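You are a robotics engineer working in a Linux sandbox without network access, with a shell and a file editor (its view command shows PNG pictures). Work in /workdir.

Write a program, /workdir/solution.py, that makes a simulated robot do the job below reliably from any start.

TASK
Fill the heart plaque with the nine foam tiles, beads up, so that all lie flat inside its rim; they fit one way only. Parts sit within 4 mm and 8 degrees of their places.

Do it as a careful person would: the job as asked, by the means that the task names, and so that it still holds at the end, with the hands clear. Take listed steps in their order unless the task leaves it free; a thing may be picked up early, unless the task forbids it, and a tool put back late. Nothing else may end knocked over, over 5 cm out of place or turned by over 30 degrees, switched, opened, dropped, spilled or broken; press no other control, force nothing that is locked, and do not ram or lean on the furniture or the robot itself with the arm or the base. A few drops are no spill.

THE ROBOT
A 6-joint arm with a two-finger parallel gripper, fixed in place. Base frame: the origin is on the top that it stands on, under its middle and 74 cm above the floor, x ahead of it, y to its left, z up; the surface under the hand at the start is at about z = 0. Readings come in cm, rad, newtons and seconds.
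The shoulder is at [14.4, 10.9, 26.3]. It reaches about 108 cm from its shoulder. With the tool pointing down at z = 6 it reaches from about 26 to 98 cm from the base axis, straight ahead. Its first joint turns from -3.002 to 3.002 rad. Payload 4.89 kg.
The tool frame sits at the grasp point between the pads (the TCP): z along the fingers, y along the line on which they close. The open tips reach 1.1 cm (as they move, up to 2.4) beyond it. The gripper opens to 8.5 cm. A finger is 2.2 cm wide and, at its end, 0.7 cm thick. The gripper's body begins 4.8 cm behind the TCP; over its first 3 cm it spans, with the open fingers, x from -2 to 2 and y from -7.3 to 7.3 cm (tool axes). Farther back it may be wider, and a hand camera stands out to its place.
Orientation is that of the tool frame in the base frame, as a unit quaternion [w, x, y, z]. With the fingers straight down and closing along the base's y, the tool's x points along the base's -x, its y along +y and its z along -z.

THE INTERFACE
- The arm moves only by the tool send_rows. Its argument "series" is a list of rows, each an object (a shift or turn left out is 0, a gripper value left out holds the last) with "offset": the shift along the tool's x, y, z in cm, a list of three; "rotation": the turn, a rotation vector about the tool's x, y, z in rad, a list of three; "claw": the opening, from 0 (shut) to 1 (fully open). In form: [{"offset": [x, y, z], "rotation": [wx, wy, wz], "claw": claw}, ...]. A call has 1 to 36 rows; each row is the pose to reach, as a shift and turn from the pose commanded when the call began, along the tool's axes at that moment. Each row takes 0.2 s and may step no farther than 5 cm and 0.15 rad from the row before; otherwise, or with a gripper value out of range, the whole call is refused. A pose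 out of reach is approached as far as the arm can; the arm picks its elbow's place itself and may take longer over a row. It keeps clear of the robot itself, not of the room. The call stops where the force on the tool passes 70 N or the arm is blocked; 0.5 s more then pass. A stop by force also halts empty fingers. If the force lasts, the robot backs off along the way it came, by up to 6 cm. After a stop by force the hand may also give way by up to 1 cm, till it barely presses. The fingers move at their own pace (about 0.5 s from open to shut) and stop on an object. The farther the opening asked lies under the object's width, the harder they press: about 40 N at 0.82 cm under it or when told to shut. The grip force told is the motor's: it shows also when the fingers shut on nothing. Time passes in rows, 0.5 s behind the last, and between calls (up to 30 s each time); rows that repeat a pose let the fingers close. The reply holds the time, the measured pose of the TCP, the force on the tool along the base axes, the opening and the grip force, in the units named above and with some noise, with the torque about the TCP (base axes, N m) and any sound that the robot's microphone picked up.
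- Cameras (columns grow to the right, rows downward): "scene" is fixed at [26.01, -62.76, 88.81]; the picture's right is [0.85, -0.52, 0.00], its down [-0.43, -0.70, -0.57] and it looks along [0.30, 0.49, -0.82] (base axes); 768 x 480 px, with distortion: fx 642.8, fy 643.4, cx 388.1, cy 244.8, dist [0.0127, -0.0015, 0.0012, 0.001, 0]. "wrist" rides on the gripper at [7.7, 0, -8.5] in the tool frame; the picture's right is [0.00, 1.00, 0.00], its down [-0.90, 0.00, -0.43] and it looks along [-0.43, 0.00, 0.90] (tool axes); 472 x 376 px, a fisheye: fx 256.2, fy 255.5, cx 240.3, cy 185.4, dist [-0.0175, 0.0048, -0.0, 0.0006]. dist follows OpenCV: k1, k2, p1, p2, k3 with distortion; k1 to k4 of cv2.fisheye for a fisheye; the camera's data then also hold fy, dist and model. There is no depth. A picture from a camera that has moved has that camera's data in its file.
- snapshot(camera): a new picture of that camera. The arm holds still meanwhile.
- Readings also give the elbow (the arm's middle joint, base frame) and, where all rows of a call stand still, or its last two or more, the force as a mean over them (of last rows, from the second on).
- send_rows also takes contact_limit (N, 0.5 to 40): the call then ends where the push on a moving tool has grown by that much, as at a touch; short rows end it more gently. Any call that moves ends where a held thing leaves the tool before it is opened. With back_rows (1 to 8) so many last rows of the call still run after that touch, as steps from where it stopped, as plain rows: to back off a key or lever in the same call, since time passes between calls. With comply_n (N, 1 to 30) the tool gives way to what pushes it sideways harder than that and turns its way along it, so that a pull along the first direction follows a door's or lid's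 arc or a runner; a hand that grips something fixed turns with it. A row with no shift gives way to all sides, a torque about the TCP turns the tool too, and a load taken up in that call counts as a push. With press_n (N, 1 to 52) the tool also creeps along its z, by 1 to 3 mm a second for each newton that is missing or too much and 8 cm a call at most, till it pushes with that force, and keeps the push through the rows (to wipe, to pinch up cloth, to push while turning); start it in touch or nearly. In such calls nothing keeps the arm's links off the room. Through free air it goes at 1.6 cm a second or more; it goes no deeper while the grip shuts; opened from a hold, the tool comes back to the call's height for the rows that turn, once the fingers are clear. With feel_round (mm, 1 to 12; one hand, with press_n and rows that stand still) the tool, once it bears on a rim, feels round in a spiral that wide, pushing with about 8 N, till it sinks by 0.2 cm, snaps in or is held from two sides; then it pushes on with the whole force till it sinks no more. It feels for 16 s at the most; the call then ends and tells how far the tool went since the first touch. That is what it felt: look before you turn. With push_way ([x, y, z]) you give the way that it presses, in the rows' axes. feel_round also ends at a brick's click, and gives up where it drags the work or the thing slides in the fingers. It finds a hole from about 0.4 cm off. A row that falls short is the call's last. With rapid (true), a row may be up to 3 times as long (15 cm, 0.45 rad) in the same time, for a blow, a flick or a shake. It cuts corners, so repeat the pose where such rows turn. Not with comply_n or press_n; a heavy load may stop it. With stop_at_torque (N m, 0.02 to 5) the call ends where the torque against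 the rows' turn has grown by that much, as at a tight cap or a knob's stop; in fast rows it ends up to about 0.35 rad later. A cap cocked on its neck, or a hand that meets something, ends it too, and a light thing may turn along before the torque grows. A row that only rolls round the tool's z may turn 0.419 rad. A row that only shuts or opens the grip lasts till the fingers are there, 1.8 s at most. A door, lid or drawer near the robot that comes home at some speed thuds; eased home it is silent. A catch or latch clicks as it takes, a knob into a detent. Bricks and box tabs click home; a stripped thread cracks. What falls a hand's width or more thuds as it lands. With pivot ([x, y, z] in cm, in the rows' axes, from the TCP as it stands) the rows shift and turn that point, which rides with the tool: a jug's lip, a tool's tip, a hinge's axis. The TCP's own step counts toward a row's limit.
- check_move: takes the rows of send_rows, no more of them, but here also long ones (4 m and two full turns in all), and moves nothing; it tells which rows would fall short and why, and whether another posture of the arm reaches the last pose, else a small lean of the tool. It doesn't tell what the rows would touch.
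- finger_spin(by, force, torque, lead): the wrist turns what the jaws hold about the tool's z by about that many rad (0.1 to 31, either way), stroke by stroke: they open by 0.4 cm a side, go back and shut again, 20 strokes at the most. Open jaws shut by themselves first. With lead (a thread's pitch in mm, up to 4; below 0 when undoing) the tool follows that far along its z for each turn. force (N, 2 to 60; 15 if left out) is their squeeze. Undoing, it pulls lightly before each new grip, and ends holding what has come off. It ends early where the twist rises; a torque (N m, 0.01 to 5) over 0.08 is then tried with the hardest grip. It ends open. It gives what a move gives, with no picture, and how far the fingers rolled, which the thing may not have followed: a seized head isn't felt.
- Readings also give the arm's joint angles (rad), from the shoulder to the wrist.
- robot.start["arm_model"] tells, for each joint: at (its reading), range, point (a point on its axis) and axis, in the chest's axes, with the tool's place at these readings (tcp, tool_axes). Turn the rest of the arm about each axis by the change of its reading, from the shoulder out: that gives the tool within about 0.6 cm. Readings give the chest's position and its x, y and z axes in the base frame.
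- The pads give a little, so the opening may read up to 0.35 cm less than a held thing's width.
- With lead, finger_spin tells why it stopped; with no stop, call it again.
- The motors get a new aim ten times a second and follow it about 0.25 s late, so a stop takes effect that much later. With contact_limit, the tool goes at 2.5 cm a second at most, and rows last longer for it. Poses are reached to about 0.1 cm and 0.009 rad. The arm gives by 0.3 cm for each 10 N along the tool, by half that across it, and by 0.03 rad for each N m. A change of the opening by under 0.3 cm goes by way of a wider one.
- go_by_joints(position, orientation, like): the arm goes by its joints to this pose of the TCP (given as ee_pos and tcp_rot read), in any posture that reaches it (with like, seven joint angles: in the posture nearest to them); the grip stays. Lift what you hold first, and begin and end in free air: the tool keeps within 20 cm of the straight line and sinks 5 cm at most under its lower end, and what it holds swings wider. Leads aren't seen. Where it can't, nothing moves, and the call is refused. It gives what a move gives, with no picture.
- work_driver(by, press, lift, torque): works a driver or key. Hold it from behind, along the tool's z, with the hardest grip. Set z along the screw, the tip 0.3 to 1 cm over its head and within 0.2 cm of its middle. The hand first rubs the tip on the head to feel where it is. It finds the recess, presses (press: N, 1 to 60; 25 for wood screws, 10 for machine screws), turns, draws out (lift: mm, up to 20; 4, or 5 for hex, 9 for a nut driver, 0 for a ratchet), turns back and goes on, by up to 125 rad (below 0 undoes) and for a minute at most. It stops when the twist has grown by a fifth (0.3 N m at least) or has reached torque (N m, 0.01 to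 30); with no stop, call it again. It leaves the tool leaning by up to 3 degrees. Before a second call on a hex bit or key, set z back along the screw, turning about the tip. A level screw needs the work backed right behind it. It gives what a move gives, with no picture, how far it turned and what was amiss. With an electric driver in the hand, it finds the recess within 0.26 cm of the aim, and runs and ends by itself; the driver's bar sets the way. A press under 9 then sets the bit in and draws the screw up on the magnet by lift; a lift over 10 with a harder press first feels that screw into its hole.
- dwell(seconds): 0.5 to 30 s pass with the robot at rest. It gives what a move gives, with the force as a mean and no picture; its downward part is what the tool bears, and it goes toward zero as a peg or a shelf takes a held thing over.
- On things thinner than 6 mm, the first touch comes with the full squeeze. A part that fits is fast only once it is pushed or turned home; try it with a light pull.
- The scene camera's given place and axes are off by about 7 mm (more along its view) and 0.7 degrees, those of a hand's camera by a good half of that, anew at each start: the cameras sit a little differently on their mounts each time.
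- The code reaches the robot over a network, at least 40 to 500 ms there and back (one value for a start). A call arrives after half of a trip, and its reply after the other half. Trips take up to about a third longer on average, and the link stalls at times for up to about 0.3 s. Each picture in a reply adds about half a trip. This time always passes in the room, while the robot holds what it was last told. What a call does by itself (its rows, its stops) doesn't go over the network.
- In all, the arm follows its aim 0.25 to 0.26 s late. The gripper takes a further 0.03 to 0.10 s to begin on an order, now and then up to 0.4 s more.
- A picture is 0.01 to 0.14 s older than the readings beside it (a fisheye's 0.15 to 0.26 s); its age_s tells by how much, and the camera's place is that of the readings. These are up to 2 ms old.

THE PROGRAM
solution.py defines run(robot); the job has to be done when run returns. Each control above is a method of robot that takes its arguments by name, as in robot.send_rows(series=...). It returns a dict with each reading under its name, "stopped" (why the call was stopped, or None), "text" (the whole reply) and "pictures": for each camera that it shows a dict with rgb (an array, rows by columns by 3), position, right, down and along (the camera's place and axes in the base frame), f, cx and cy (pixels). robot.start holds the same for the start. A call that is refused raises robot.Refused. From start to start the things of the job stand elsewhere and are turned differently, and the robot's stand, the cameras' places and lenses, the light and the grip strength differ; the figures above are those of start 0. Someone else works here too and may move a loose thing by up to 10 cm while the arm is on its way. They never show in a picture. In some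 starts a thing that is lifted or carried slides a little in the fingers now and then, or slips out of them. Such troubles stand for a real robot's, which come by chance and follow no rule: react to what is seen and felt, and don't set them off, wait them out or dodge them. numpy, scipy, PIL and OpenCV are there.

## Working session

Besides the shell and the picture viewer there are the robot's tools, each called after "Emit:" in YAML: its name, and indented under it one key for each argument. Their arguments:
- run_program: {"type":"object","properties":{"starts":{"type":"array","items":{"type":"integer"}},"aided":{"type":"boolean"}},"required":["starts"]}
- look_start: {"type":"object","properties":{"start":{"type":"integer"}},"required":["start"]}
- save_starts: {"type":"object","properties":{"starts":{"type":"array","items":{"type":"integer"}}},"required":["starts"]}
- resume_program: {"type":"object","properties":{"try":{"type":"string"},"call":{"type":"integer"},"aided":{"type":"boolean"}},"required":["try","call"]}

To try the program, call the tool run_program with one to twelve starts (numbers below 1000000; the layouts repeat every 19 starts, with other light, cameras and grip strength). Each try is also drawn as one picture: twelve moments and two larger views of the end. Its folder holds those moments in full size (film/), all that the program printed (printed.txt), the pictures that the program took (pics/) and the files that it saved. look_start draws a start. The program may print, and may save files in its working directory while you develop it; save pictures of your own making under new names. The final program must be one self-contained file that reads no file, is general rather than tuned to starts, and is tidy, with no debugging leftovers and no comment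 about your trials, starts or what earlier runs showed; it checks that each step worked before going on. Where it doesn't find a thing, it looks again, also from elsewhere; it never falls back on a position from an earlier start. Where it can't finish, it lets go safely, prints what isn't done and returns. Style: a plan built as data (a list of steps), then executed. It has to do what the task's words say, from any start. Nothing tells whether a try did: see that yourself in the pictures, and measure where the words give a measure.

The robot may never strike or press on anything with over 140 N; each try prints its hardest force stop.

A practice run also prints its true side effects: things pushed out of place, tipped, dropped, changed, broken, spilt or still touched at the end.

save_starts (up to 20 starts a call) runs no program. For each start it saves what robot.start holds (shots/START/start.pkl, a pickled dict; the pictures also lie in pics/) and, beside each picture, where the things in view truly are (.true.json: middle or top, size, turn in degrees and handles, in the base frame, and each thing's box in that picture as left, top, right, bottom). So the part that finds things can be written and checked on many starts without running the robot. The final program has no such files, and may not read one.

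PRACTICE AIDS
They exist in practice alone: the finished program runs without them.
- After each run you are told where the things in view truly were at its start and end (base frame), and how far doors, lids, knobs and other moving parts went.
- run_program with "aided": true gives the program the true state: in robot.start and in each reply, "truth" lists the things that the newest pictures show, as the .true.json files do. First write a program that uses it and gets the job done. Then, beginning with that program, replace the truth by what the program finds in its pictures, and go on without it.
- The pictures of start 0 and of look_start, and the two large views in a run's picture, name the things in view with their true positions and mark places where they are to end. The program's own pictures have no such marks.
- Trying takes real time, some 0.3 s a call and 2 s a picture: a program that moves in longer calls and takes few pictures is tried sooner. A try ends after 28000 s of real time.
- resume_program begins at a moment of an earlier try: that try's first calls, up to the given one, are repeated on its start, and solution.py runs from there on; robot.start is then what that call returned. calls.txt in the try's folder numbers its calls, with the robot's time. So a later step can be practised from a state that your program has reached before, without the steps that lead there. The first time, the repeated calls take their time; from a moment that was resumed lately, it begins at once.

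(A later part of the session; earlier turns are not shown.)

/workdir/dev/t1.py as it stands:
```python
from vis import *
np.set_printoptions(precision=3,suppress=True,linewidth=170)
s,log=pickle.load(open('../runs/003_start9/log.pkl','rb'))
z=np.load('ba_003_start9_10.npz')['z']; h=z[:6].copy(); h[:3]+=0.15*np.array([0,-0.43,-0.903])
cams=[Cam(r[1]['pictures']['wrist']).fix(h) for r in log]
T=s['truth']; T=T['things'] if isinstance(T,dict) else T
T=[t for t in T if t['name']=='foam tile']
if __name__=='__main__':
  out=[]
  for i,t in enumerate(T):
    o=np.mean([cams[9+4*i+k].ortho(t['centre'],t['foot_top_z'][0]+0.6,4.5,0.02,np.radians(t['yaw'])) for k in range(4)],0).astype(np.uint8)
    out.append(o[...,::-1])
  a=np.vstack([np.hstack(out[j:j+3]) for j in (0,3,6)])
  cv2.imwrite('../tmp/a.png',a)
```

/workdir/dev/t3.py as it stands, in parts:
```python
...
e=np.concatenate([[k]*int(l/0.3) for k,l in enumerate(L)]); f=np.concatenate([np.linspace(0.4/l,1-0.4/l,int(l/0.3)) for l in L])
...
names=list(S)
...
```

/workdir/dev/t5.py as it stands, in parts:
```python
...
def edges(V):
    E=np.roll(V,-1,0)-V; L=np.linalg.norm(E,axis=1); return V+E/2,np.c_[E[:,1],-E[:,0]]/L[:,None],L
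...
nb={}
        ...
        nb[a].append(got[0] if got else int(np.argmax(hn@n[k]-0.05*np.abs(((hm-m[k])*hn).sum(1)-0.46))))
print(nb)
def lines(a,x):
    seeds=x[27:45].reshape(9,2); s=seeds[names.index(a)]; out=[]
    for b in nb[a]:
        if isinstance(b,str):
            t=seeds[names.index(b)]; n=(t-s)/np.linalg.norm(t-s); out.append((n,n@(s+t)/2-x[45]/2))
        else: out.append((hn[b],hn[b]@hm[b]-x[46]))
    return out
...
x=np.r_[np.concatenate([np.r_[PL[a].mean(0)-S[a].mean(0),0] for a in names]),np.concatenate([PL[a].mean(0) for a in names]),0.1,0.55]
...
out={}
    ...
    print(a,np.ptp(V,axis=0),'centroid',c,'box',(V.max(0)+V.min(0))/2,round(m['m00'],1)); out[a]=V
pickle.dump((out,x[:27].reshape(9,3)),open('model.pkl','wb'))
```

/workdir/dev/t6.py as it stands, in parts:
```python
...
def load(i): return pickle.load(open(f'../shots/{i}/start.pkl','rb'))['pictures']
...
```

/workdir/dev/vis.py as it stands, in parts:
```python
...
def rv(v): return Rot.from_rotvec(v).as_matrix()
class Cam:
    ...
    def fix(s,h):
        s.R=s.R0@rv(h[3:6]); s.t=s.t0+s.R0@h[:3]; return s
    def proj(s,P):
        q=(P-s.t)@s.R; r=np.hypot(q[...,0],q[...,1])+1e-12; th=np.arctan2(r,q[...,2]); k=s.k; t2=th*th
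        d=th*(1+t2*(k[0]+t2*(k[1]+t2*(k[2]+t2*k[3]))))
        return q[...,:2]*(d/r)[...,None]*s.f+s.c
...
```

View /workdir/tmp/a.png

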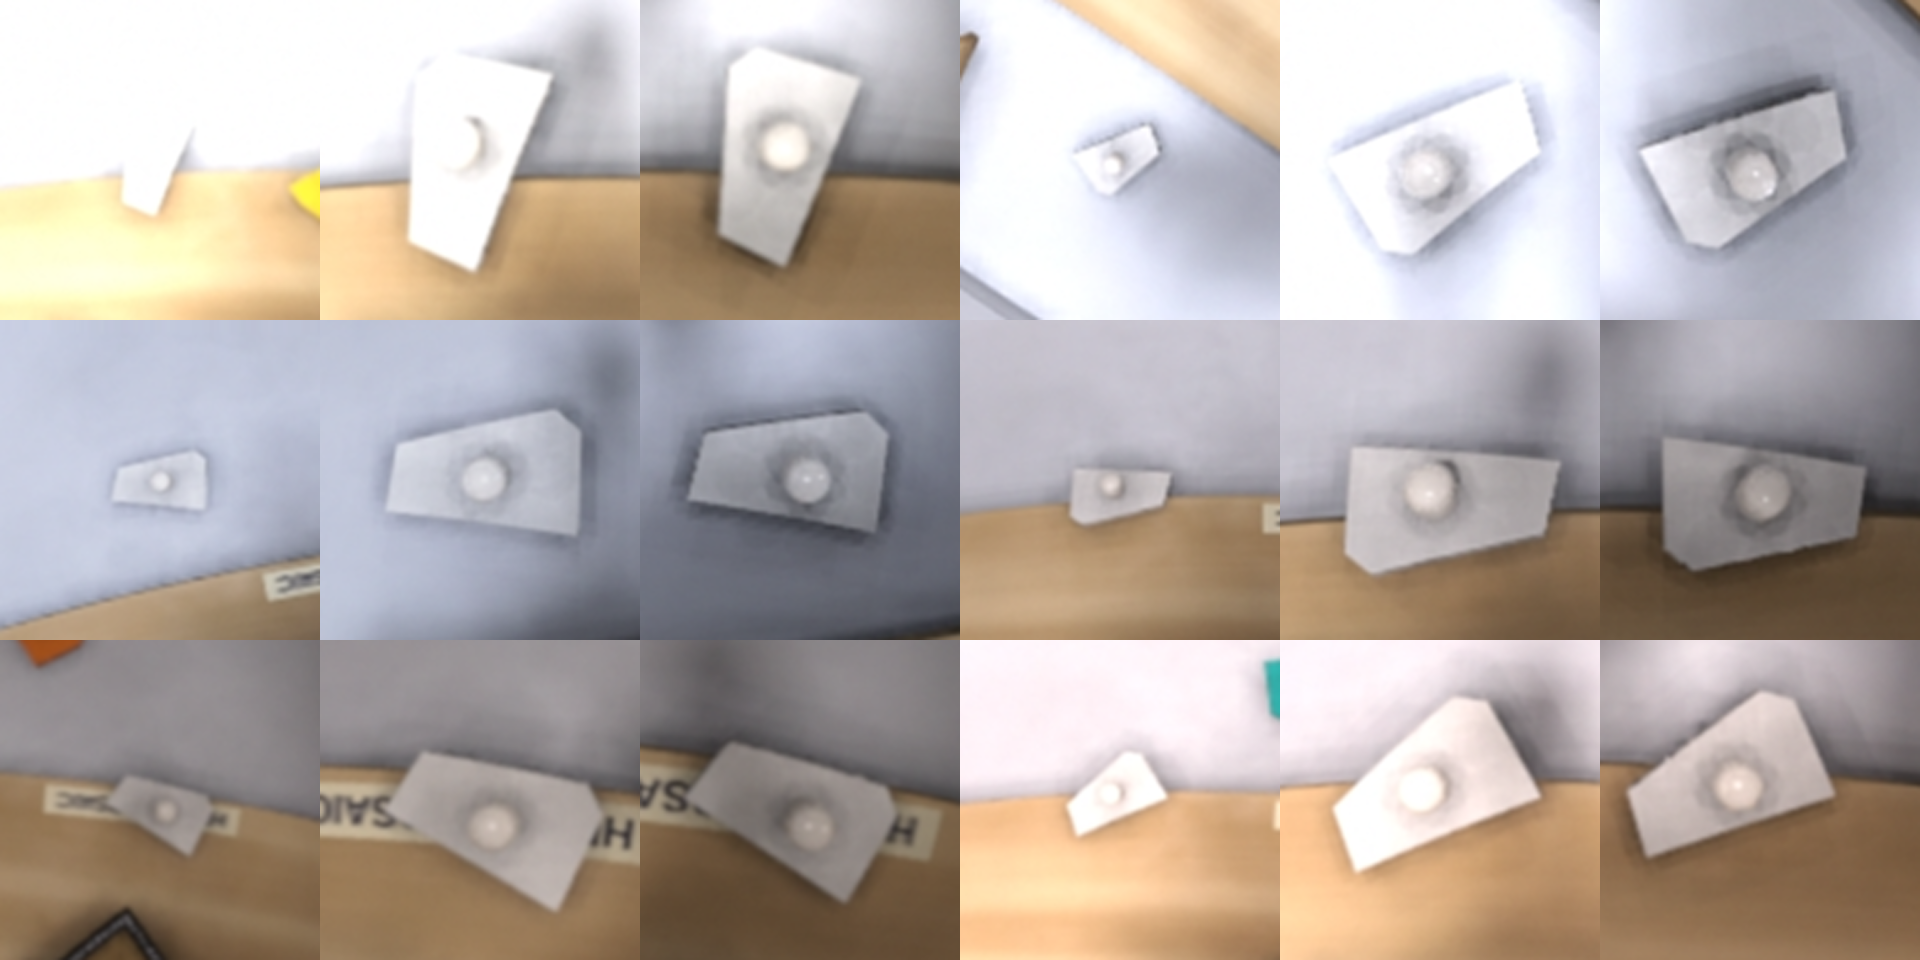

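```bash
cd /workdir/dev; cat > lp.py <<'EOF'
exec(open('t5.py').read().split('def lines')[0].replace('print(nb)',''))
from scipy.optimize import linprog
import random
P=pickle.load(open('model.pkl','rb'))[0]
cen={}
for a in names:
    m=cv2.moments(P[a].astype(np.float32)); cen[a]=np.array([m['m10'],m['m01']])/m['m00']
def J(a,p,n): d=p-cen[a]; return np.r_[n,-d[1]*n[0]+d[0]*n[1]]
def solve(order,lim=0.14,rot=0.0,show=False):
    A=[];b=[];N=64
    for i,a in enumerate(names):
        m,n,l=edges(P[a])
        for k,o in enumerate(nb[a]):
            for p in (P[a][k],P[a][(k+1)%len(m)]):
                r=np.zeros(N); r[3*i:3*i+3]=J(a,p,n[k]); e=np.zeros(N); e[27+3*i:30+3*i]=J(a,p,n[k]); e[54+i]=1
                if isinstance(o,str):
                    j=names.index(o); r[3*j:3*j+3]=e[3*j:3*j+3]=-J(o,p,n[k]); A.append(r); b.append(0.11-0.02)
                    if order.index(o)<order.index(a): A.append(e); b.append(0.11)
                else: A+=[r,e]; b+=[0.05,0.05+0.08]
        r=np.zeros(N); r[63]=1; r[54+i]=-1; A.append(r); b.append(0)
    r=linprog(np.r_[np.zeros(54),-0.1*np.ones(9),-1],A,b,bounds=[(-lim,lim),(-lim,lim),(-rot,rot)]*9+[(-.4,.4),(-.4,.4),(-rot,rot)]*9+[(0,0.25)]*10)
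    if show:
        for a in order: i=names.index(a); print(a,r.x[3*i:3*i+3],r.x[27+3*i:30+3*i],round(r.x[54+i],3))
    return -r.fun
if __name__=='__main__':
  res=[]
  for t in range(8):
    o=names[:]; random.shuffle(o); v=solve(o)
    for it in range(200):
        q=o[:]; q.insert(random.randrange(9),q.pop(random.randrange(9))); w=solve(q)
        if w>=v-1e-9: o,v=q,w
    print(round(v,3),o); res.append((v,o))
  solve(max(res)[1],show=True)
  print(solve('white teal orange blue pink green yellow red purple'.split(),show=True))
EOF
time python3 lp.py
cat > t7.py <<'EOF'
from vis import *
np.set_printoptions(precision=3,suppress=True,linewidth=170)
s,log=pickle.load(open('../runs/006_start18/log.pkl','rb')); y=np.load('y18.npy')
cams=[Cam(r[1]['pictures']['wrist']).fix(y[:6]) for r in log]
T=[t for t in s['truth'] if t['name']=='foam tile']
P,X=pickle.load(open('model.pkl','rb')); out=[]
for i,(a,V) in enumerate(P.items()):
    if i==0: continue
    m=cv2.moments(V.astype(np.float32)); c=np.array([m['m10'],m['m01']])/m['m00']
    w=rv([0,0,np.radians(T[i]['yaw'])-X[i,2]])[:2,:2]@(c-X[i,:2])+T[i]['centre'][:2]; col=[]
    for k in (0,1,3):
        cm=cams[9+4*i+k]; z=T[i]['foot_top_z'][0]+0.55; u=cm.proj(np.r_[w,z+0.6])
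        im=cv2.resize(cv2.getRectSubPix(np.ascontiguousarray(cm.rgb[...,::-1]),(60,60),tuple(u)),(240,240),interpolation=cv2.INTER_CUBIC)
        for h in (0,1.2):
            for t in np.linspace(0,6.28,16):
                q=(cm.proj(np.r_[w+0.625*np.array([np.cos(t),np.sin(t)]),z+h])-u)*4+119.5; cv2.circle(im,tuple(np.round(q).astype(int)),1,(0,0,255) if h else (255,255,0),-1)
        col.append(im)
    out.append(np.vstack(col))
cv2.imwrite('../tmp/a.png',np.hstack(out))
EOF
python3 t7.py
```

```text
0.392 ['green', 'yellow', 'pink', 'blue', 'red', 'orange', 'purple', 'teal', 'white']
0.359 ['green', 'yellow', 'pink', 'white', 'teal', 'blue', 'purple', 'orange', 'red']
0.392 ['green', 'yellow', 'blue', 'red', 'orange', 'pink', 'purple', 'teal', 'white']
0.354 ['white', 'pink', 'teal', 'green', 'yellow', 'purple', 'orange', 'red', 'blue']
0.353 ['white', 'teal', 'orange', 'blue', 'purple', 'pink', 'red', 'green', 'yellow']
0.362 ['green', 'yellow', 'pink', 'white', 'teal', 'purple', 'orange', 'red', 'blue']
0.378 ['green', 'blue', 'red', 'yellow', 'orange', 'pink', 'purple', 'teal', 'white']
0.362 ['green', 'yellow', 'pink', 'white', 'teal', 'purple', 'orange', 'red', 'blue']
green [ 0.03   0.041 -0.   ] [-0.4 -0.4 -0. ] 0.25
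yellow [ 0.12   0.032 -0.   ] [-0.23 -0.4  -0.  ] 0.25
pink [ 0.14   0.081 -0.   ] [-0.4   -0.278 -0.   ] 0.236
blue [-0.048  0.016 -0.   ] [ 0.4 -0.4 -0. ] 0.25
red [-0.047  0.058 -0.   ] [ 0.014 -0.4   -0.   ] 0.218
orange [-0.103  0.092 -0.   ] [ 0.4  -0.34 -0.  ] 0.193
purple [-0.085  0.14  -0.   ] [ 0.002 -0.032 -0.   ] 0.212
teal [-0.104  0.039 -0.   ] [ 0.4   -0.257 -0.   ] 0.25
white [-0.14   0.078 -0.   ] [-0.     0.085 -0.   ] 0.187
white [-0.042 -0.028 -0.   ] [-0.205  0.4   -0.   ] 0.25
teal [ 0.024 -0.1   -0.   ] [-0.205  0.4   -0.   ] 0.25
orange [-0.016 -0.056 -0.   ] [-0.069  0.4   -0.   ] 0.25
blue [-0.051 -0.    -0.   ] [ 0.015 -0.011 -0.   ] 0.143
pink [ 0.012 -0.06  -0.   ] [-0.4  0.4 -0. ] 0.25
green [ 0.048 -0.016 -0.   ] [-0.017 -0.006 -0.   ] 0.143
yellow [ 0.14   0.028 -0.   ] [ 0.006 -0.021 -0.   ] 0.149
red [-0.137  0.034 -0.   ] [-0.008 -0.016 -0.   ] 0.147
purple [-0.105 -0.14  -0.   ] [ 0.014  0.067 -0.   ] 0.143
0.31536890233236503
real	0m6.169s
user	0m6.213s
sys	0m0.100s
```

View /workdir/tmp/a.png

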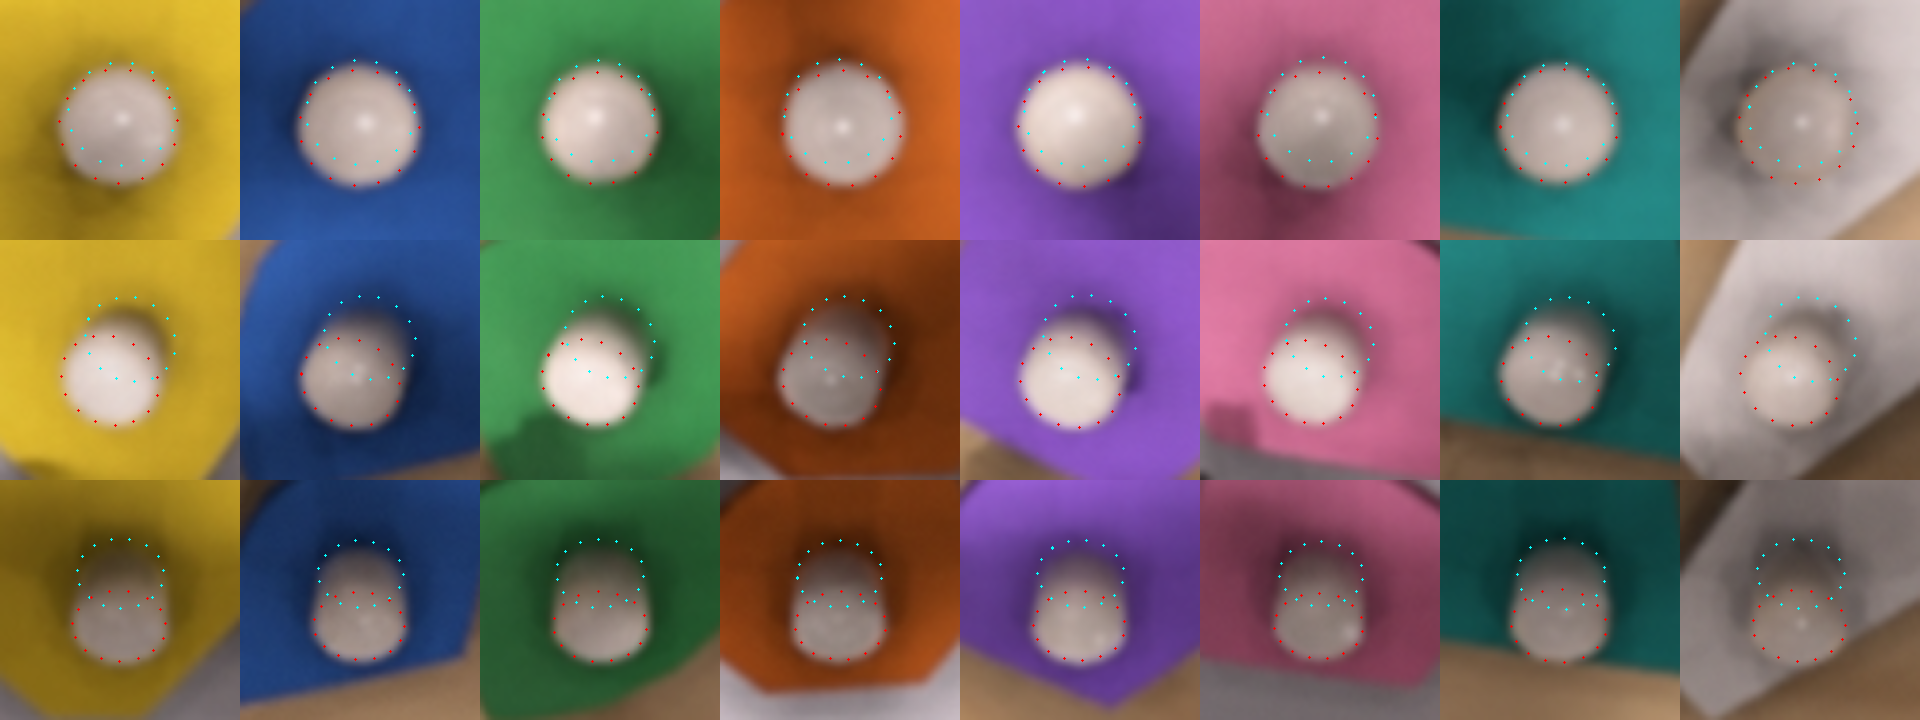

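```bash
cd /workdir && ls . dev runs && cat dev/vis.py && cat dev/head.py
```

```text
.:
dev
pics
runs
shots
solution.py
start0
tmp

dev:
M.npy
ba.py
ba2.py
ba3.py
ba_003_start9_00.npz
ba_003_start9_01.npz
ba_003_start9_10.npz
ba_003_start9_11.npz
ba_005_start28_00.npz
ba_005_start28_01.npz
ba_005_start28_10.npz
ba_005_start28_11.npz
head.py
lp.py
model.pkl
placed.pkl
shapes.pkl
shapes2.pkl
t1.py
t2.py
t3.py
t4.py
t5.py
t6.py
t7.py
vis.py
x.npy
y.npy
y18.npy

runs:
002_start3
003_start9
004_start28
005_start28
006_start18
007_start1
007_start10
007_start15
007_start16
007_start2
007_start6
007_start8
import numpy as np, cv2, pickle
from scipy.spatial.transform import Rotation as Rot
from scipy.optimize import least_squares
from scipy.spatial import cKDTree
from scipy import ndimage as ndi
def rv(v): return Rot.from_rotvec(v).as_matrix()
class Cam:
    def __init__(s,p):
        s.p=p; s.rgb=p['rgb']
        R=np.c_[p['right'],p['down'],p['along']]; u,_,v=np.linalg.svd(R)
        s.R0=u@v; s.t0=np.array(p['position'],float); s.R=s.R0; s.t=s.t0
        s.f=np.array([p['f'],p['fy']]); s.c=np.array([p['cx'],p['cy']]); s.k=p['dist']
    def fix(s,h):
        s.R=s.R0@rv(h[3:6]); s.t=s.t0+s.R0@h[:3]; return s
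    def proj(s,P):
        q=(P-s.t)@s.R; r=np.hypot(q[...,0],q[...,1])+1e-12; th=np.arctan2(r,q[...,2]); k=s.k; t2=th*th
        d=th*(1+t2*(k[0]+t2*(k[1]+t2*(k[2]+t2*k[3]))))
        return q[...,:2]*(d/r)[...,None]*s.f+s.c
    def ray(s,uv):
        m=(np.asarray(uv,float)-s.c)/s.f; d=np.hypot(m[...,0],m[...,1])+1e-12; th=d.copy(); k=s.k
        for _ in range(8):
            t2=th*th; th=d/(1+t2*(k[0]+t2*(k[1]+t2*(k[2]+t2*k[3]))))
        return np.concatenate([m*(np.sin(th)/d)[...,None],np.cos(th)[...,None]],-1)@s.R.T
    def hit(s,uv,z):
        r=s.ray(uv); return s.t+r*((z-s.t[2])/r[...,2])[...,None]
    def ortho(s,c,z,half,res,yaw=0):
        g=np.arange(-half,half+1e-9,res); X,Y=np.meshgrid(g,-g)
        P=np.stack([c[0]+X*np.cos(yaw)-Y*np.sin(yaw),c[1]+X*np.sin(yaw)+Y*np.cos(yaw),X*0+z],-1)
        uv=s.proj(P).astype(np.float32)
        return cv2.remap(s.rgb,uv[...,0],uv[...,1],cv2.INTER_CUBIC)
def dots(rgb):
    g=rgb[...,2].astype(np.float32)
    a=cv2.GaussianBlur(g,(0,0),0.7); d=a-cv2.GaussianBlur(g,(0,0),1.6)
    lo=cv2.morphologyEx(a,cv2.MORPH_OPEN,cv2.getStructuringElement(cv2.MORPH_ELLIPSE,(7,7)))
    m=(d==cv2.dilate(d,np.ones((3,3))))&(d>4)&(lo<0.72*a)
    m[:3]=m[-3:]=0; m[:,:3]=0; m[:,-3:]=0
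    y,x=np.nonzero(m)
    gx=(d[y,x+1]-d[y,x-1])/2; gy=(d[y+1,x]-d[y-1,x])/2
    xx=d[y,x+1]+d[y,x-1]-2*d[y,x]; yy=d[y+1,x]+d[y-1,x]-2*d[y,x]; xy=(d[y+1,x+1]+d[y-1,x-1]-d[y+1,x-1]-d[y-1,x+1])/4
    det=xx*yy-xy*xy
    ok=det>0.08*(xx+yy)**2
    det=np.where(ok,det,1)
    return np.c_[x-(yy*gx-xy*gy)/det,y-(xx*gy-xy*gx)/det][ok]
import pickle, time
import numpy as np
from scipy.spatial.transform import Rotation as Rot

def pose_of(r):
    w,x,y,z=r['tcp_rot']
    return np.array(r['ee_pos'],float), Rot.from_quat([x,y,z,w]).as_matrix()
DOWN=np.diag([-1.,1,-1])
def rv(v): return Rot.from_rotvec(v).as_matrix()
def down(yaw): return rv([0,0,yaw])@DOWN

def run(robot):
    st={'r':robot.start,'cmd':pose_of(robot.start)}
    log=[]
    def move(p,R,claw=None,hold=0,**kw):
        p0,R0=st['cmd']; p=np.array(p,float)
        d=R0.T@(p-p0); w=Rot.from_matrix(R0.T@R).as_rotvec()
        n=int(max(np.linalg.norm(d)/4.5,np.linalg.norm(w)/0.14))+1
        rows=[{'offset':list(d*min(k,n)/n),'rotation':list(w*min(k,n)/n)} for k in range(1,n+1+hold)]
        if claw is not None: rows[0]['claw']=claw
        r=robot.send_rows(series=rows,**kw); st['r']=r; st['cmd']=(p,R)
        p1,R1=pose_of(r)
        print('move',np.round(p,2),'err',np.round(p1-p,3),np.round(Rot.from_matrix(R1@R.T).as_rotvec(),4),r['stopped'],r['clock'],r['width'],r['contact_force'])
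        return r
    def snap(tag):
        r=robot.snapshot(camera='wrist')
        log.append((tag,dict(r),dict(st['r']),st['cmd']))
```

```bash
cd /workdir && cat dev/t4.py && cat dev/t2.py && cat dev/t3.py && cat dev/ba3.py
```

```text
from vis import *
np.set_printoptions(precision=3,suppress=True,linewidth=170)
src=open('t3.py').read(); exec(src[src.index('def half'):src.index('r=least')])
src=open('ba3.py').read(); exec(src[src.index('def centroid'):src.index('for name')])
src=open('t2.py').read(); exec(src[src.index('def measure'):src.index('res={}')])
p=[3.997,3.17,5.097,8.638]; M=dotm(p); fine=cKDTree(dotm(p,3000))
s,log=pickle.load(open('../runs/006_start18/log.pkl','rb'))
cams=[Cam(r[1]['pictures']['wrist']) for r in log]
use=range(9); D=[dots(cams[i].rgb) for i in use]
def pts(y): return np.vstack([(cams[i].fix(y[:6]).hit(D[i],y[9])[:,:2]-y[6:8])@rv([0,0,y[8]])[:2,:2] for i in use])
def world(y): return np.c_[M@rv([0,0,y[8]])[:2,:2].T+y[6:8],np.full(len(M),y[9])]
y=np.r_[np.zeros(6),50.5,30.5,0,2.4]
for thr in (1.5,0.8,0.3):
    m=fine.query(pts(y))[0]<thr
    y=least_squares(lambda y:fine.query(pts(y)[m])[0],y,loss='soft_l1',f_scale=0.03,x_scale=[1,1,1,.05,.05,.05,1,1,.1,1]).x
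for it in range(2):
    pairs=[]
    for i in use:
        c=cams[i].fix(y[:6]); W=world(y); uv=c.proj(W); d,j=cKDTree(D[i]).query(uv); q=centroid(c,W); ok=(d<1.2)&(np.linalg.norm(q-uv,axis=1)<1.2)
        pairs.append((c,ok,q[ok]))
    r=least_squares(lambda y:np.concatenate([(c.fix(y[:6]).proj(world(y)[k])-uv).ravel() for c,k,uv in pairs]),y,loss='soft_l1',f_scale=0.3); y=r.x
print(y,np.std(r.fun),len(r.fun)//2)
for c in cams: c.fix(y[:6])
np.save('y18.npy',y)
print(np.mean([np.array(l[2]['ee_pos'])-c.t0-c.R0@[0,3.29,10.98] for l,c in zip(log,cams)],0),np.std([np.array(l[2]['ee_pos'])-c.t0-c.R0@[0,3.29,10.98] for l,c in zip(log,cams)],0))
T=s['truth']; T=T['things'] if isinstance(T,dict) else T
T=[t for t in T if t['name']=='foam tile']
S=pickle.load(open('shapes.pkl','rb')); res={}
for i,(name,V) in enumerate(S.items()):
    t=T[i]; V=V*0.98
    R=rv([0,0,np.radians(t['yaw'])]); white=name=='white'
    L=np.linalg.norm(np.roll(V,-1,0)-V,axis=1)
    e=np.concatenate([[k]*int(l/0.1) for k,l in enumerate(L)]); f=np.concatenate([np.linspace(0.15/l,1-0.15/l,int(l/0.1)) for l in L])
    def samples(x,c):
        V=x[2:].reshape(-1,2); E=np.roll(V,-1,0)-V
        P=np.c_[V[e]+E[e]*f[:,None],np.zeros(len(e))]@R.T+[t['centre'][0],t['centre'][1],x[0]]
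        Ew=np.c_[E[e],np.zeros(len(e))]@R.T; N=np.c_[Ew[:,1],-Ew[:,0],Ew[:,2]]
        face=((c.t-P)*N).sum(1)>0
        P[face,2]-=x[1]
        uv=c.proj(P); d=c.proj(P+Ew*0.01)-uv; d/=np.linalg.norm(d,axis=1,keepdims=True)
        return uv,np.c_[-d[:,1],d[:,0]]
    x=np.r_[t['foot_top_z'][0]+0.5,0 if white else 0.5,V.ravel()]
    cs=cams[9+4*i:13+4*i]
    for it in range(5):
        ms=[]
        for c in cs:
            uv,n=samples(x,c); ms.append((uv+n*measure(c,uv,n,white)[:,None],n))
        fun=lambda x:np.concatenate([((samples(x,c)[0]-q)*n).sum(1) for c,(q,n) in zip(cs,ms)]+[(x[2:]-V.ravel())*0.5])
        r=least_squares(fun,x,loss='soft_l1',f_scale=0.3); x=r.x
    res[name]=x[2:].reshape(-1,2)
    print(name,np.array([x[0]-t['foot_top_z'][0],x[1],np.median(np.abs(r.fun))]),np.ptp(res[name],axis=0),t['size'],(res[name].max(0)+res[name].min(0))/2)
    E=np.roll(res[name],-1,0)-res[name]; print('   ',np.linalg.norm(E,axis=1),np.degrees(np.arctan2(E[:,1],E[:,0])).round(1))
pickle.dump(res,open('shapes2.pkl','wb'))
ims=[c.rgb[...,::-1] for c in cams]
def crop(i,x,y,h=80): return cv2.resize(ims[i][y-h:y+h,x-h:x+h],(640,640),interpolation=cv2.INTER_CUBIC)
u=cams[66].proj(np.array([50.2,31.1,2.2])).astype(int)
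cv2.imwrite('../tmp/a.png',np.hstack([crop(66,240,188,188),crop(66,u[0],max(u[1],50),50),crop(9,240,188,188)]))
from t1 import *
G=dict(red=[(143,75),(215,88),(283,125),(340,185),(342,312),(210,375),(117,315)],
yellow=[(545,190),(603,128),(672,87),(745,72),(808,80),(742,358),(668,387),(546,315)],
blue=[(1236,78),(1213,310),(1022,374),(1010,305),(1022,235),(1055,170),(1108,118),(1172,87)],
green=[(185,493),(245,523),(298,575),(333,640),(344,712),(333,790),(288,868),(107,770)],
orange=[(532,608),(715,540),(815,603),(815,730),(705,820),(565,675)],
purple=[(1006,608),(1137,546),(1253,617),(1205,795),(1163,808),(1006,738)],
pink=[(122,1008),(197,978),(372,1080),(197,1270),(76,1182)],
teal=[(660,988),(806,1053),(718,1262),(549,1078)],
white=[(1092,992),(1138,978),(1263,1065),(1070,1270),(1002,1197)])
def measure(c,uv,n,white):
    o=np.arange(-6,6.01,0.25); q=(uv[:,None]+n[:,None]*o[None,:,None]).astype(np.float32)
    im=c.rgb.astype(np.float32)
    I=np.stack([ndi.map_coordinates(im[...,k],[q[...,1],q[...,0]],order=3) for k in range(3)],-1)
    a=I[:,(o>=-5)&(o<=-3.5)].mean(1); b=I[:,(o>=2.5)&(o<=4)].mean(1)
    if white: d=b-a
    else:
        u=a/np.linalg.norm(a,axis=1,keepdims=True); d=b-u*(u*b).sum(1,keepdims=True)
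    pr=(I*d[:,None]).sum(-1); g=ndi.gaussian_filter1d(pr,2,axis=1,order=1)
    g[:,np.abs(o)>3]=0; k=g.argmax(1).clip(1,len(o)-2); r=np.arange(len(k))
    return o[k]+0.25*0.5*(g[r,k-1]-g[r,k+1])/(g[r,k-1]-2*g[r,k]+g[r,k+1]-1e-9)
res={}
for i,(name,g) in enumerate(G.items()):
    t=T[i]; V=((np.array(g)-[225+451*(i%3),225+451*(i//3)])/[50,-50])[::-1]
    R=rv([0,0,np.radians(t['yaw'])]); white=name=='white'
    L=np.linalg.norm(np.roll(V,-1,0)-V,axis=1)
    e=np.concatenate([[k]*int(l/0.1) for k,l in enumerate(L)]); f=np.concatenate([np.linspace(0.15/l,1-0.15/l,int(l/0.1)) for l in L])
    def samples(x,c):
        V=x[2:].reshape(-1,2); E=np.roll(V,-1,0)-V
        P=np.c_[V[e]+E[e]*f[:,None],np.zeros(len(e))]@R.T+[t['centre'][0],t['centre'][1],x[0]]
        Ew=np.c_[E[e],np.zeros(len(e))]@R.T; N=np.c_[Ew[:,1],-Ew[:,0],Ew[:,2]]
        face=((c.t-P)*N).sum(1)>0
        P[face,2]-=x[1]
        uv=c.proj(P); d=c.proj(P+Ew*0.01)-uv; d/=np.linalg.norm(d,axis=1,keepdims=True)
        return uv,np.c_[-d[:,1],d[:,0]]
    x=np.r_[t['foot_top_z'][0]+0.55,0 if white else 0.55,V.ravel()]
    cs=cams[9+4*i:13+4*i]
    for it in range(4):
        ms=[]
        for c in cs:
            uv,n=samples(x,c); ms.append((uv+n*measure(c,uv,n,white)[:,None],n))
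        fun=lambda x:np.concatenate([((samples(x,c)[0]-q)*n).sum(1) for c,(q,n) in zip(cs,ms)]+[(x[2:]-V.ravel())*0.5])
        r=least_squares(fun,x,loss='soft_l1',f_scale=0.3); x=r.x
    res[name]=x[2:].reshape(-1,2)
    print(name,x[0]-t['foot_top_z'][0],x[1],np.std(r.fun),np.ptp(res[name],axis=0),t['size'],(res[name].max(0)+res[name].min(0))/2)
    E=np.roll(res[name],-1,0)-res[name]; print('   ',np.linalg.norm(E,axis=1),np.degrees(np.arctan2(E[:,1],E[:,0])).round(1))
pickle.dump(res,open('shapes.pkl','wb'))
from vis import *
np.set_printoptions(precision=3,suppress=True,linewidth=170)
B=np.load('ba_005_start28_10.npz'); M=B['M']; z=B['z']
def half(a,b,r,c):
    t=np.radians(np.arange(-36,145,18)); V=np.vstack([[0,-c],np.c_[a+r*np.cos(t),b+r*np.sin(t)]])
    V[-1]-=V[-1,0]; return V
def outline(*p):
    V=half(*p); return np.vstack([V,V[-2:0:-1]*[-1,1]])
def dotm(p,n=139):
    V=outline(*p); V=np.vstack([V,V[:1]]); s=np.r_[0,np.cumsum(np.linalg.norm(np.diff(V,axis=0),axis=1))]
    u=np.arange(n)/n*s[-1]; return np.c_[np.interp(u,s,V[:,0]),np.interp(u,s,V[:,1])]
r=least_squares(lambda x:(dotm(x[:4])@rv([0,0,x[5]])[:2,:2].T+[x[4],0]-M).ravel(),[4,3.2,5.1,8.6,0,0],loss='soft_l1',f_scale=0.01)
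print(r.x,np.std(r.fun),np.abs(r.fun).max()); p=r.x[:4]
s,log=pickle.load(open('../runs/005_start28/log.pkl','rb'))
V=outline(*p); E=np.roll(V,-1,0)-V; L=np.linalg.norm(E,axis=1)
e=np.concatenate([[k]*int(l/0.3) for k,l in enumerate(L)]); f=np.concatenate([np.linspace(0.4/l,1-0.4/l,int(l/0.3)) for l in L])
P=V[e]+E[e]*f[:,None]+z[6:8]; N=np.c_[E[e,1],-E[e,0]]/L[e,None]
W=np.c_[dotm(p)+z[6:8],np.full(139,z[9])]
rows=[]
for i in list(range(1,20,2))+[26]:
    c=Cam(log[i][1]['pictures']['wrist']); D=dots(c.rgb); h=z[:6]
    uv=c.fix(h).proj(W); d,j=cKDTree(D).query(uv); ok=d<1.2
    c.fix(least_squares(lambda h:np.r_[(c.fix(h).proj(W[ok])-D[j[ok]]).ravel(),(h-z[:6])[3:]*1000],h,loss='soft_l1',f_scale=0.3).x)
    o=np.arange(0.15,2,0.01); Q=P[:,None]-N[:,None]*o[None,:,None]; Q=np.concatenate([Q,np.full(Q.shape[:2]+(1,),z[9])],-1)
    uv=c.proj(Q); im=c.rgb[...,0].astype(float)-0.8*c.rgb[...,2]
    I=ndi.map_coordinates(im,[uv[...,1],uv[...,0]]); k=ndi.gaussian_filter1d(I,2,axis=1,order=1).argmax(1)
    q=P-N*o[k,None]; slope=((q-c.t[:2])*N).sum(1)/(c.t[2]-z[9])
    ok=(uv[:,0,1]>5)&(uv[:,0,1]<220)
    rows.append(np.c_[slope,o[k]][ok])
rows=np.vstack(rows)
for a in np.arange(-0.5,1,0.07):
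    m=(rows[:,0]>a)&(rows[:,0]<a+0.07)
    if m.sum()>4: print(np.median(rows[m],0),m.sum())
S=pickle.load(open('shapes.pkl','rb'))
names=list(S)
pos=dict(red=(-2.3,4.8),yellow=(2.7,4.7),blue=(-6.4,4.8),green=(6.3,3.9),orange=(-5.5,0),purple=(0,0),pink=(4.3,-0.9),teal=(-2.6,-3.6),white=(1.3,-5))
def edges(V):
    E=np.roll(V,-1,0)-V; L=np.linalg.norm(E,axis=1); return V+E/2,np.c_[E[:,1],-E[:,0]]/L[:,None],L
A=[];b=[];tag=[]
hm,hn,hl=edges(V)
for i,a in enumerate(names):
    m,n,l=edges(S[a])
    for k in range(len(m)):
        got=False
        for j,bb in enumerate(names):
            m2,n2,l2=edges(S[bb])
            for k2 in range(len(m2)):
                if j!=i and n[k]@n2[k2]<-0.99 and np.linalg.norm(m[k]+pos[a]-m2[k2]-pos[bb])<1.2:
                    got=True
                    if j>i:
                        row=np.zeros(20); nn=(n[k]-n2[k2])/2; row[2*j:2*j+2]=nn; row[2*i:2*i+2]=-nn; row[18]=-1; A.append(row); b.append(nn@(m[k]-m2[k2])); tag.append((a,bb))
        if not got:
            k2=np.argmax(hn@n[k]-(hm[:,0]*pos[a][0]<0)*0.01*(a!='white'))
            row=np.zeros(20); row[2*i:2*i+2]=hn[k2]; row[19]=1; A.append(row); b.append(hn[k2]@(hm[k2]-m[k])); tag.append((a,k2))
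x=np.linalg.lstsq(np.array(A),np.array(b),rcond=None)[0]
print(x); print([(t,round(float(v),2)) for t,v in zip(tag,np.array(A)@x-b)])
pickle.dump({n:S[n]+x[2*i:2*i+2] for i,n in enumerate(names)},open('placed.pkl','wb'))
im=np.full((1000,1000,3),255,np.uint8)
def dr(V,col): cv2.polylines(im,[np.int32((V*[50,-50]+500)*16)],True,col,1,cv2.LINE_AA,4)
dr(V,(0,0,0))
for i,n in enumerate(names): dr(S[n]+x[2*i:2*i+2],(0,0,255)); cv2.putText(im,n,tuple(np.int32(x[2*i:2*i+2]*[50,-50]+480)),0,0.6,(0,0,0))
cv2.imwrite('../tmp/a.png',im)
from vis import *
np.set_printoptions(precision=4,suppress=True,linewidth=170)
M=np.load('M.npy'); y=np.load('y.npy'); x=np.load('x.npy')
def world(y,M): return np.c_[M@rv([0,0,y[8]])[:2,:2].T+y[6:8],np.full(len(M),y[9])]
def setc(c,z):
    p=c.p; c.fix(z[:6]); c.f=np.array([p['f']*(1+z[10]),p['fy']*(1+z[11])]); c.c=np.array([p['cx'],p['cy']])+z[12:14]; c.k=p['dist']+np.r_[z[14],0,0,0]; return c
def centroid(c,W):
    # scale-matched blob centre
    uv=c.proj(W); dist=np.linalg.norm(W-c.t,axis=1); s=0.11*256/dist
    g=c.rgb[...,2].astype(float)
    o=np.mgrid[-5:5.1:0.5,-5:5.1:0.5].reshape(2,-1).T
    for it in range(8):
        q=uv[:,None]+o; I=ndi.map_coordinates(g,[q[...,1],q[...,0]],order=1)
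        r2=(o**2).sum(1)[None]/s[:,None]**2
        m=r2<2.6
        lo=np.where(m,I,255).min(1,keepdims=True); hi=np.where(r2<1,I,0).max(1,keepdims=True)
        w=np.clip((I-lo)/(hi-lo+1e-6)-0.35,0,0.3)*m
        uv=uv+(w@o)/(w.sum(1,keepdims=True)+1e-9)
    return uv
for name,use,y0 in (('005_start28',list(range(1,20,2))+[26],y),('003_start9',list(range(1,9))+[33,34,35,36],np.r_[-0.25,0.13,-0.39,0.0068,0,0,45.428,30.5,0,2.25])):
  s,log=pickle.load(open(f'../runs/{name}/log.pkl','rb'))
  cams=[Cam(r[1]['pictures']['wrist']) for r in log]
  D=[dots(c.rgb) for c in cams]
  for mode in (0,1):
   for free in (0,1):
    z=np.r_[y0,np.zeros(5)]; MM=M
    for it in range(2):
        pairs=[]
        for i in use:
            c=setc(cams[i],z); W=world(z,MM); uv=c.proj(W); d,j=cKDTree(D[i]).query(uv); ok=d<1.2
            q=centroid(c,W) if mode else D[i][j]
            ok&=np.linalg.norm(q-uv,axis=1)<1.2
            pairs.append((i,np.nonzero(ok)[0],q[ok]))
        def f(z):
            MM=z[15:].reshape(-1,2); W=world(z,MM)
            return np.concatenate([(setc(cams[i],z).proj(W[k])-uv).ravel() for i,k,uv in pairs]+[(MM-M).ravel()*0.3,z[10:15]*(1e-3 if free else 1e4),[(z[9]-2.25)*(0 if '28' in name else 100)]])
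        r=least_squares(f,np.r_[z,MM.ravel()],loss='soft_l1',f_scale=0.3,x_scale='jac')
        z=r.x[:15]; MM=r.x[15:].reshape(-1,2)
    print(name,mode,z,np.sqrt(np.mean(r.fun**2)),np.ptp(MM,axis=0))
    np.savez(f'ba_{name}_{mode}{free}.npz',z=z,M=MM)
```

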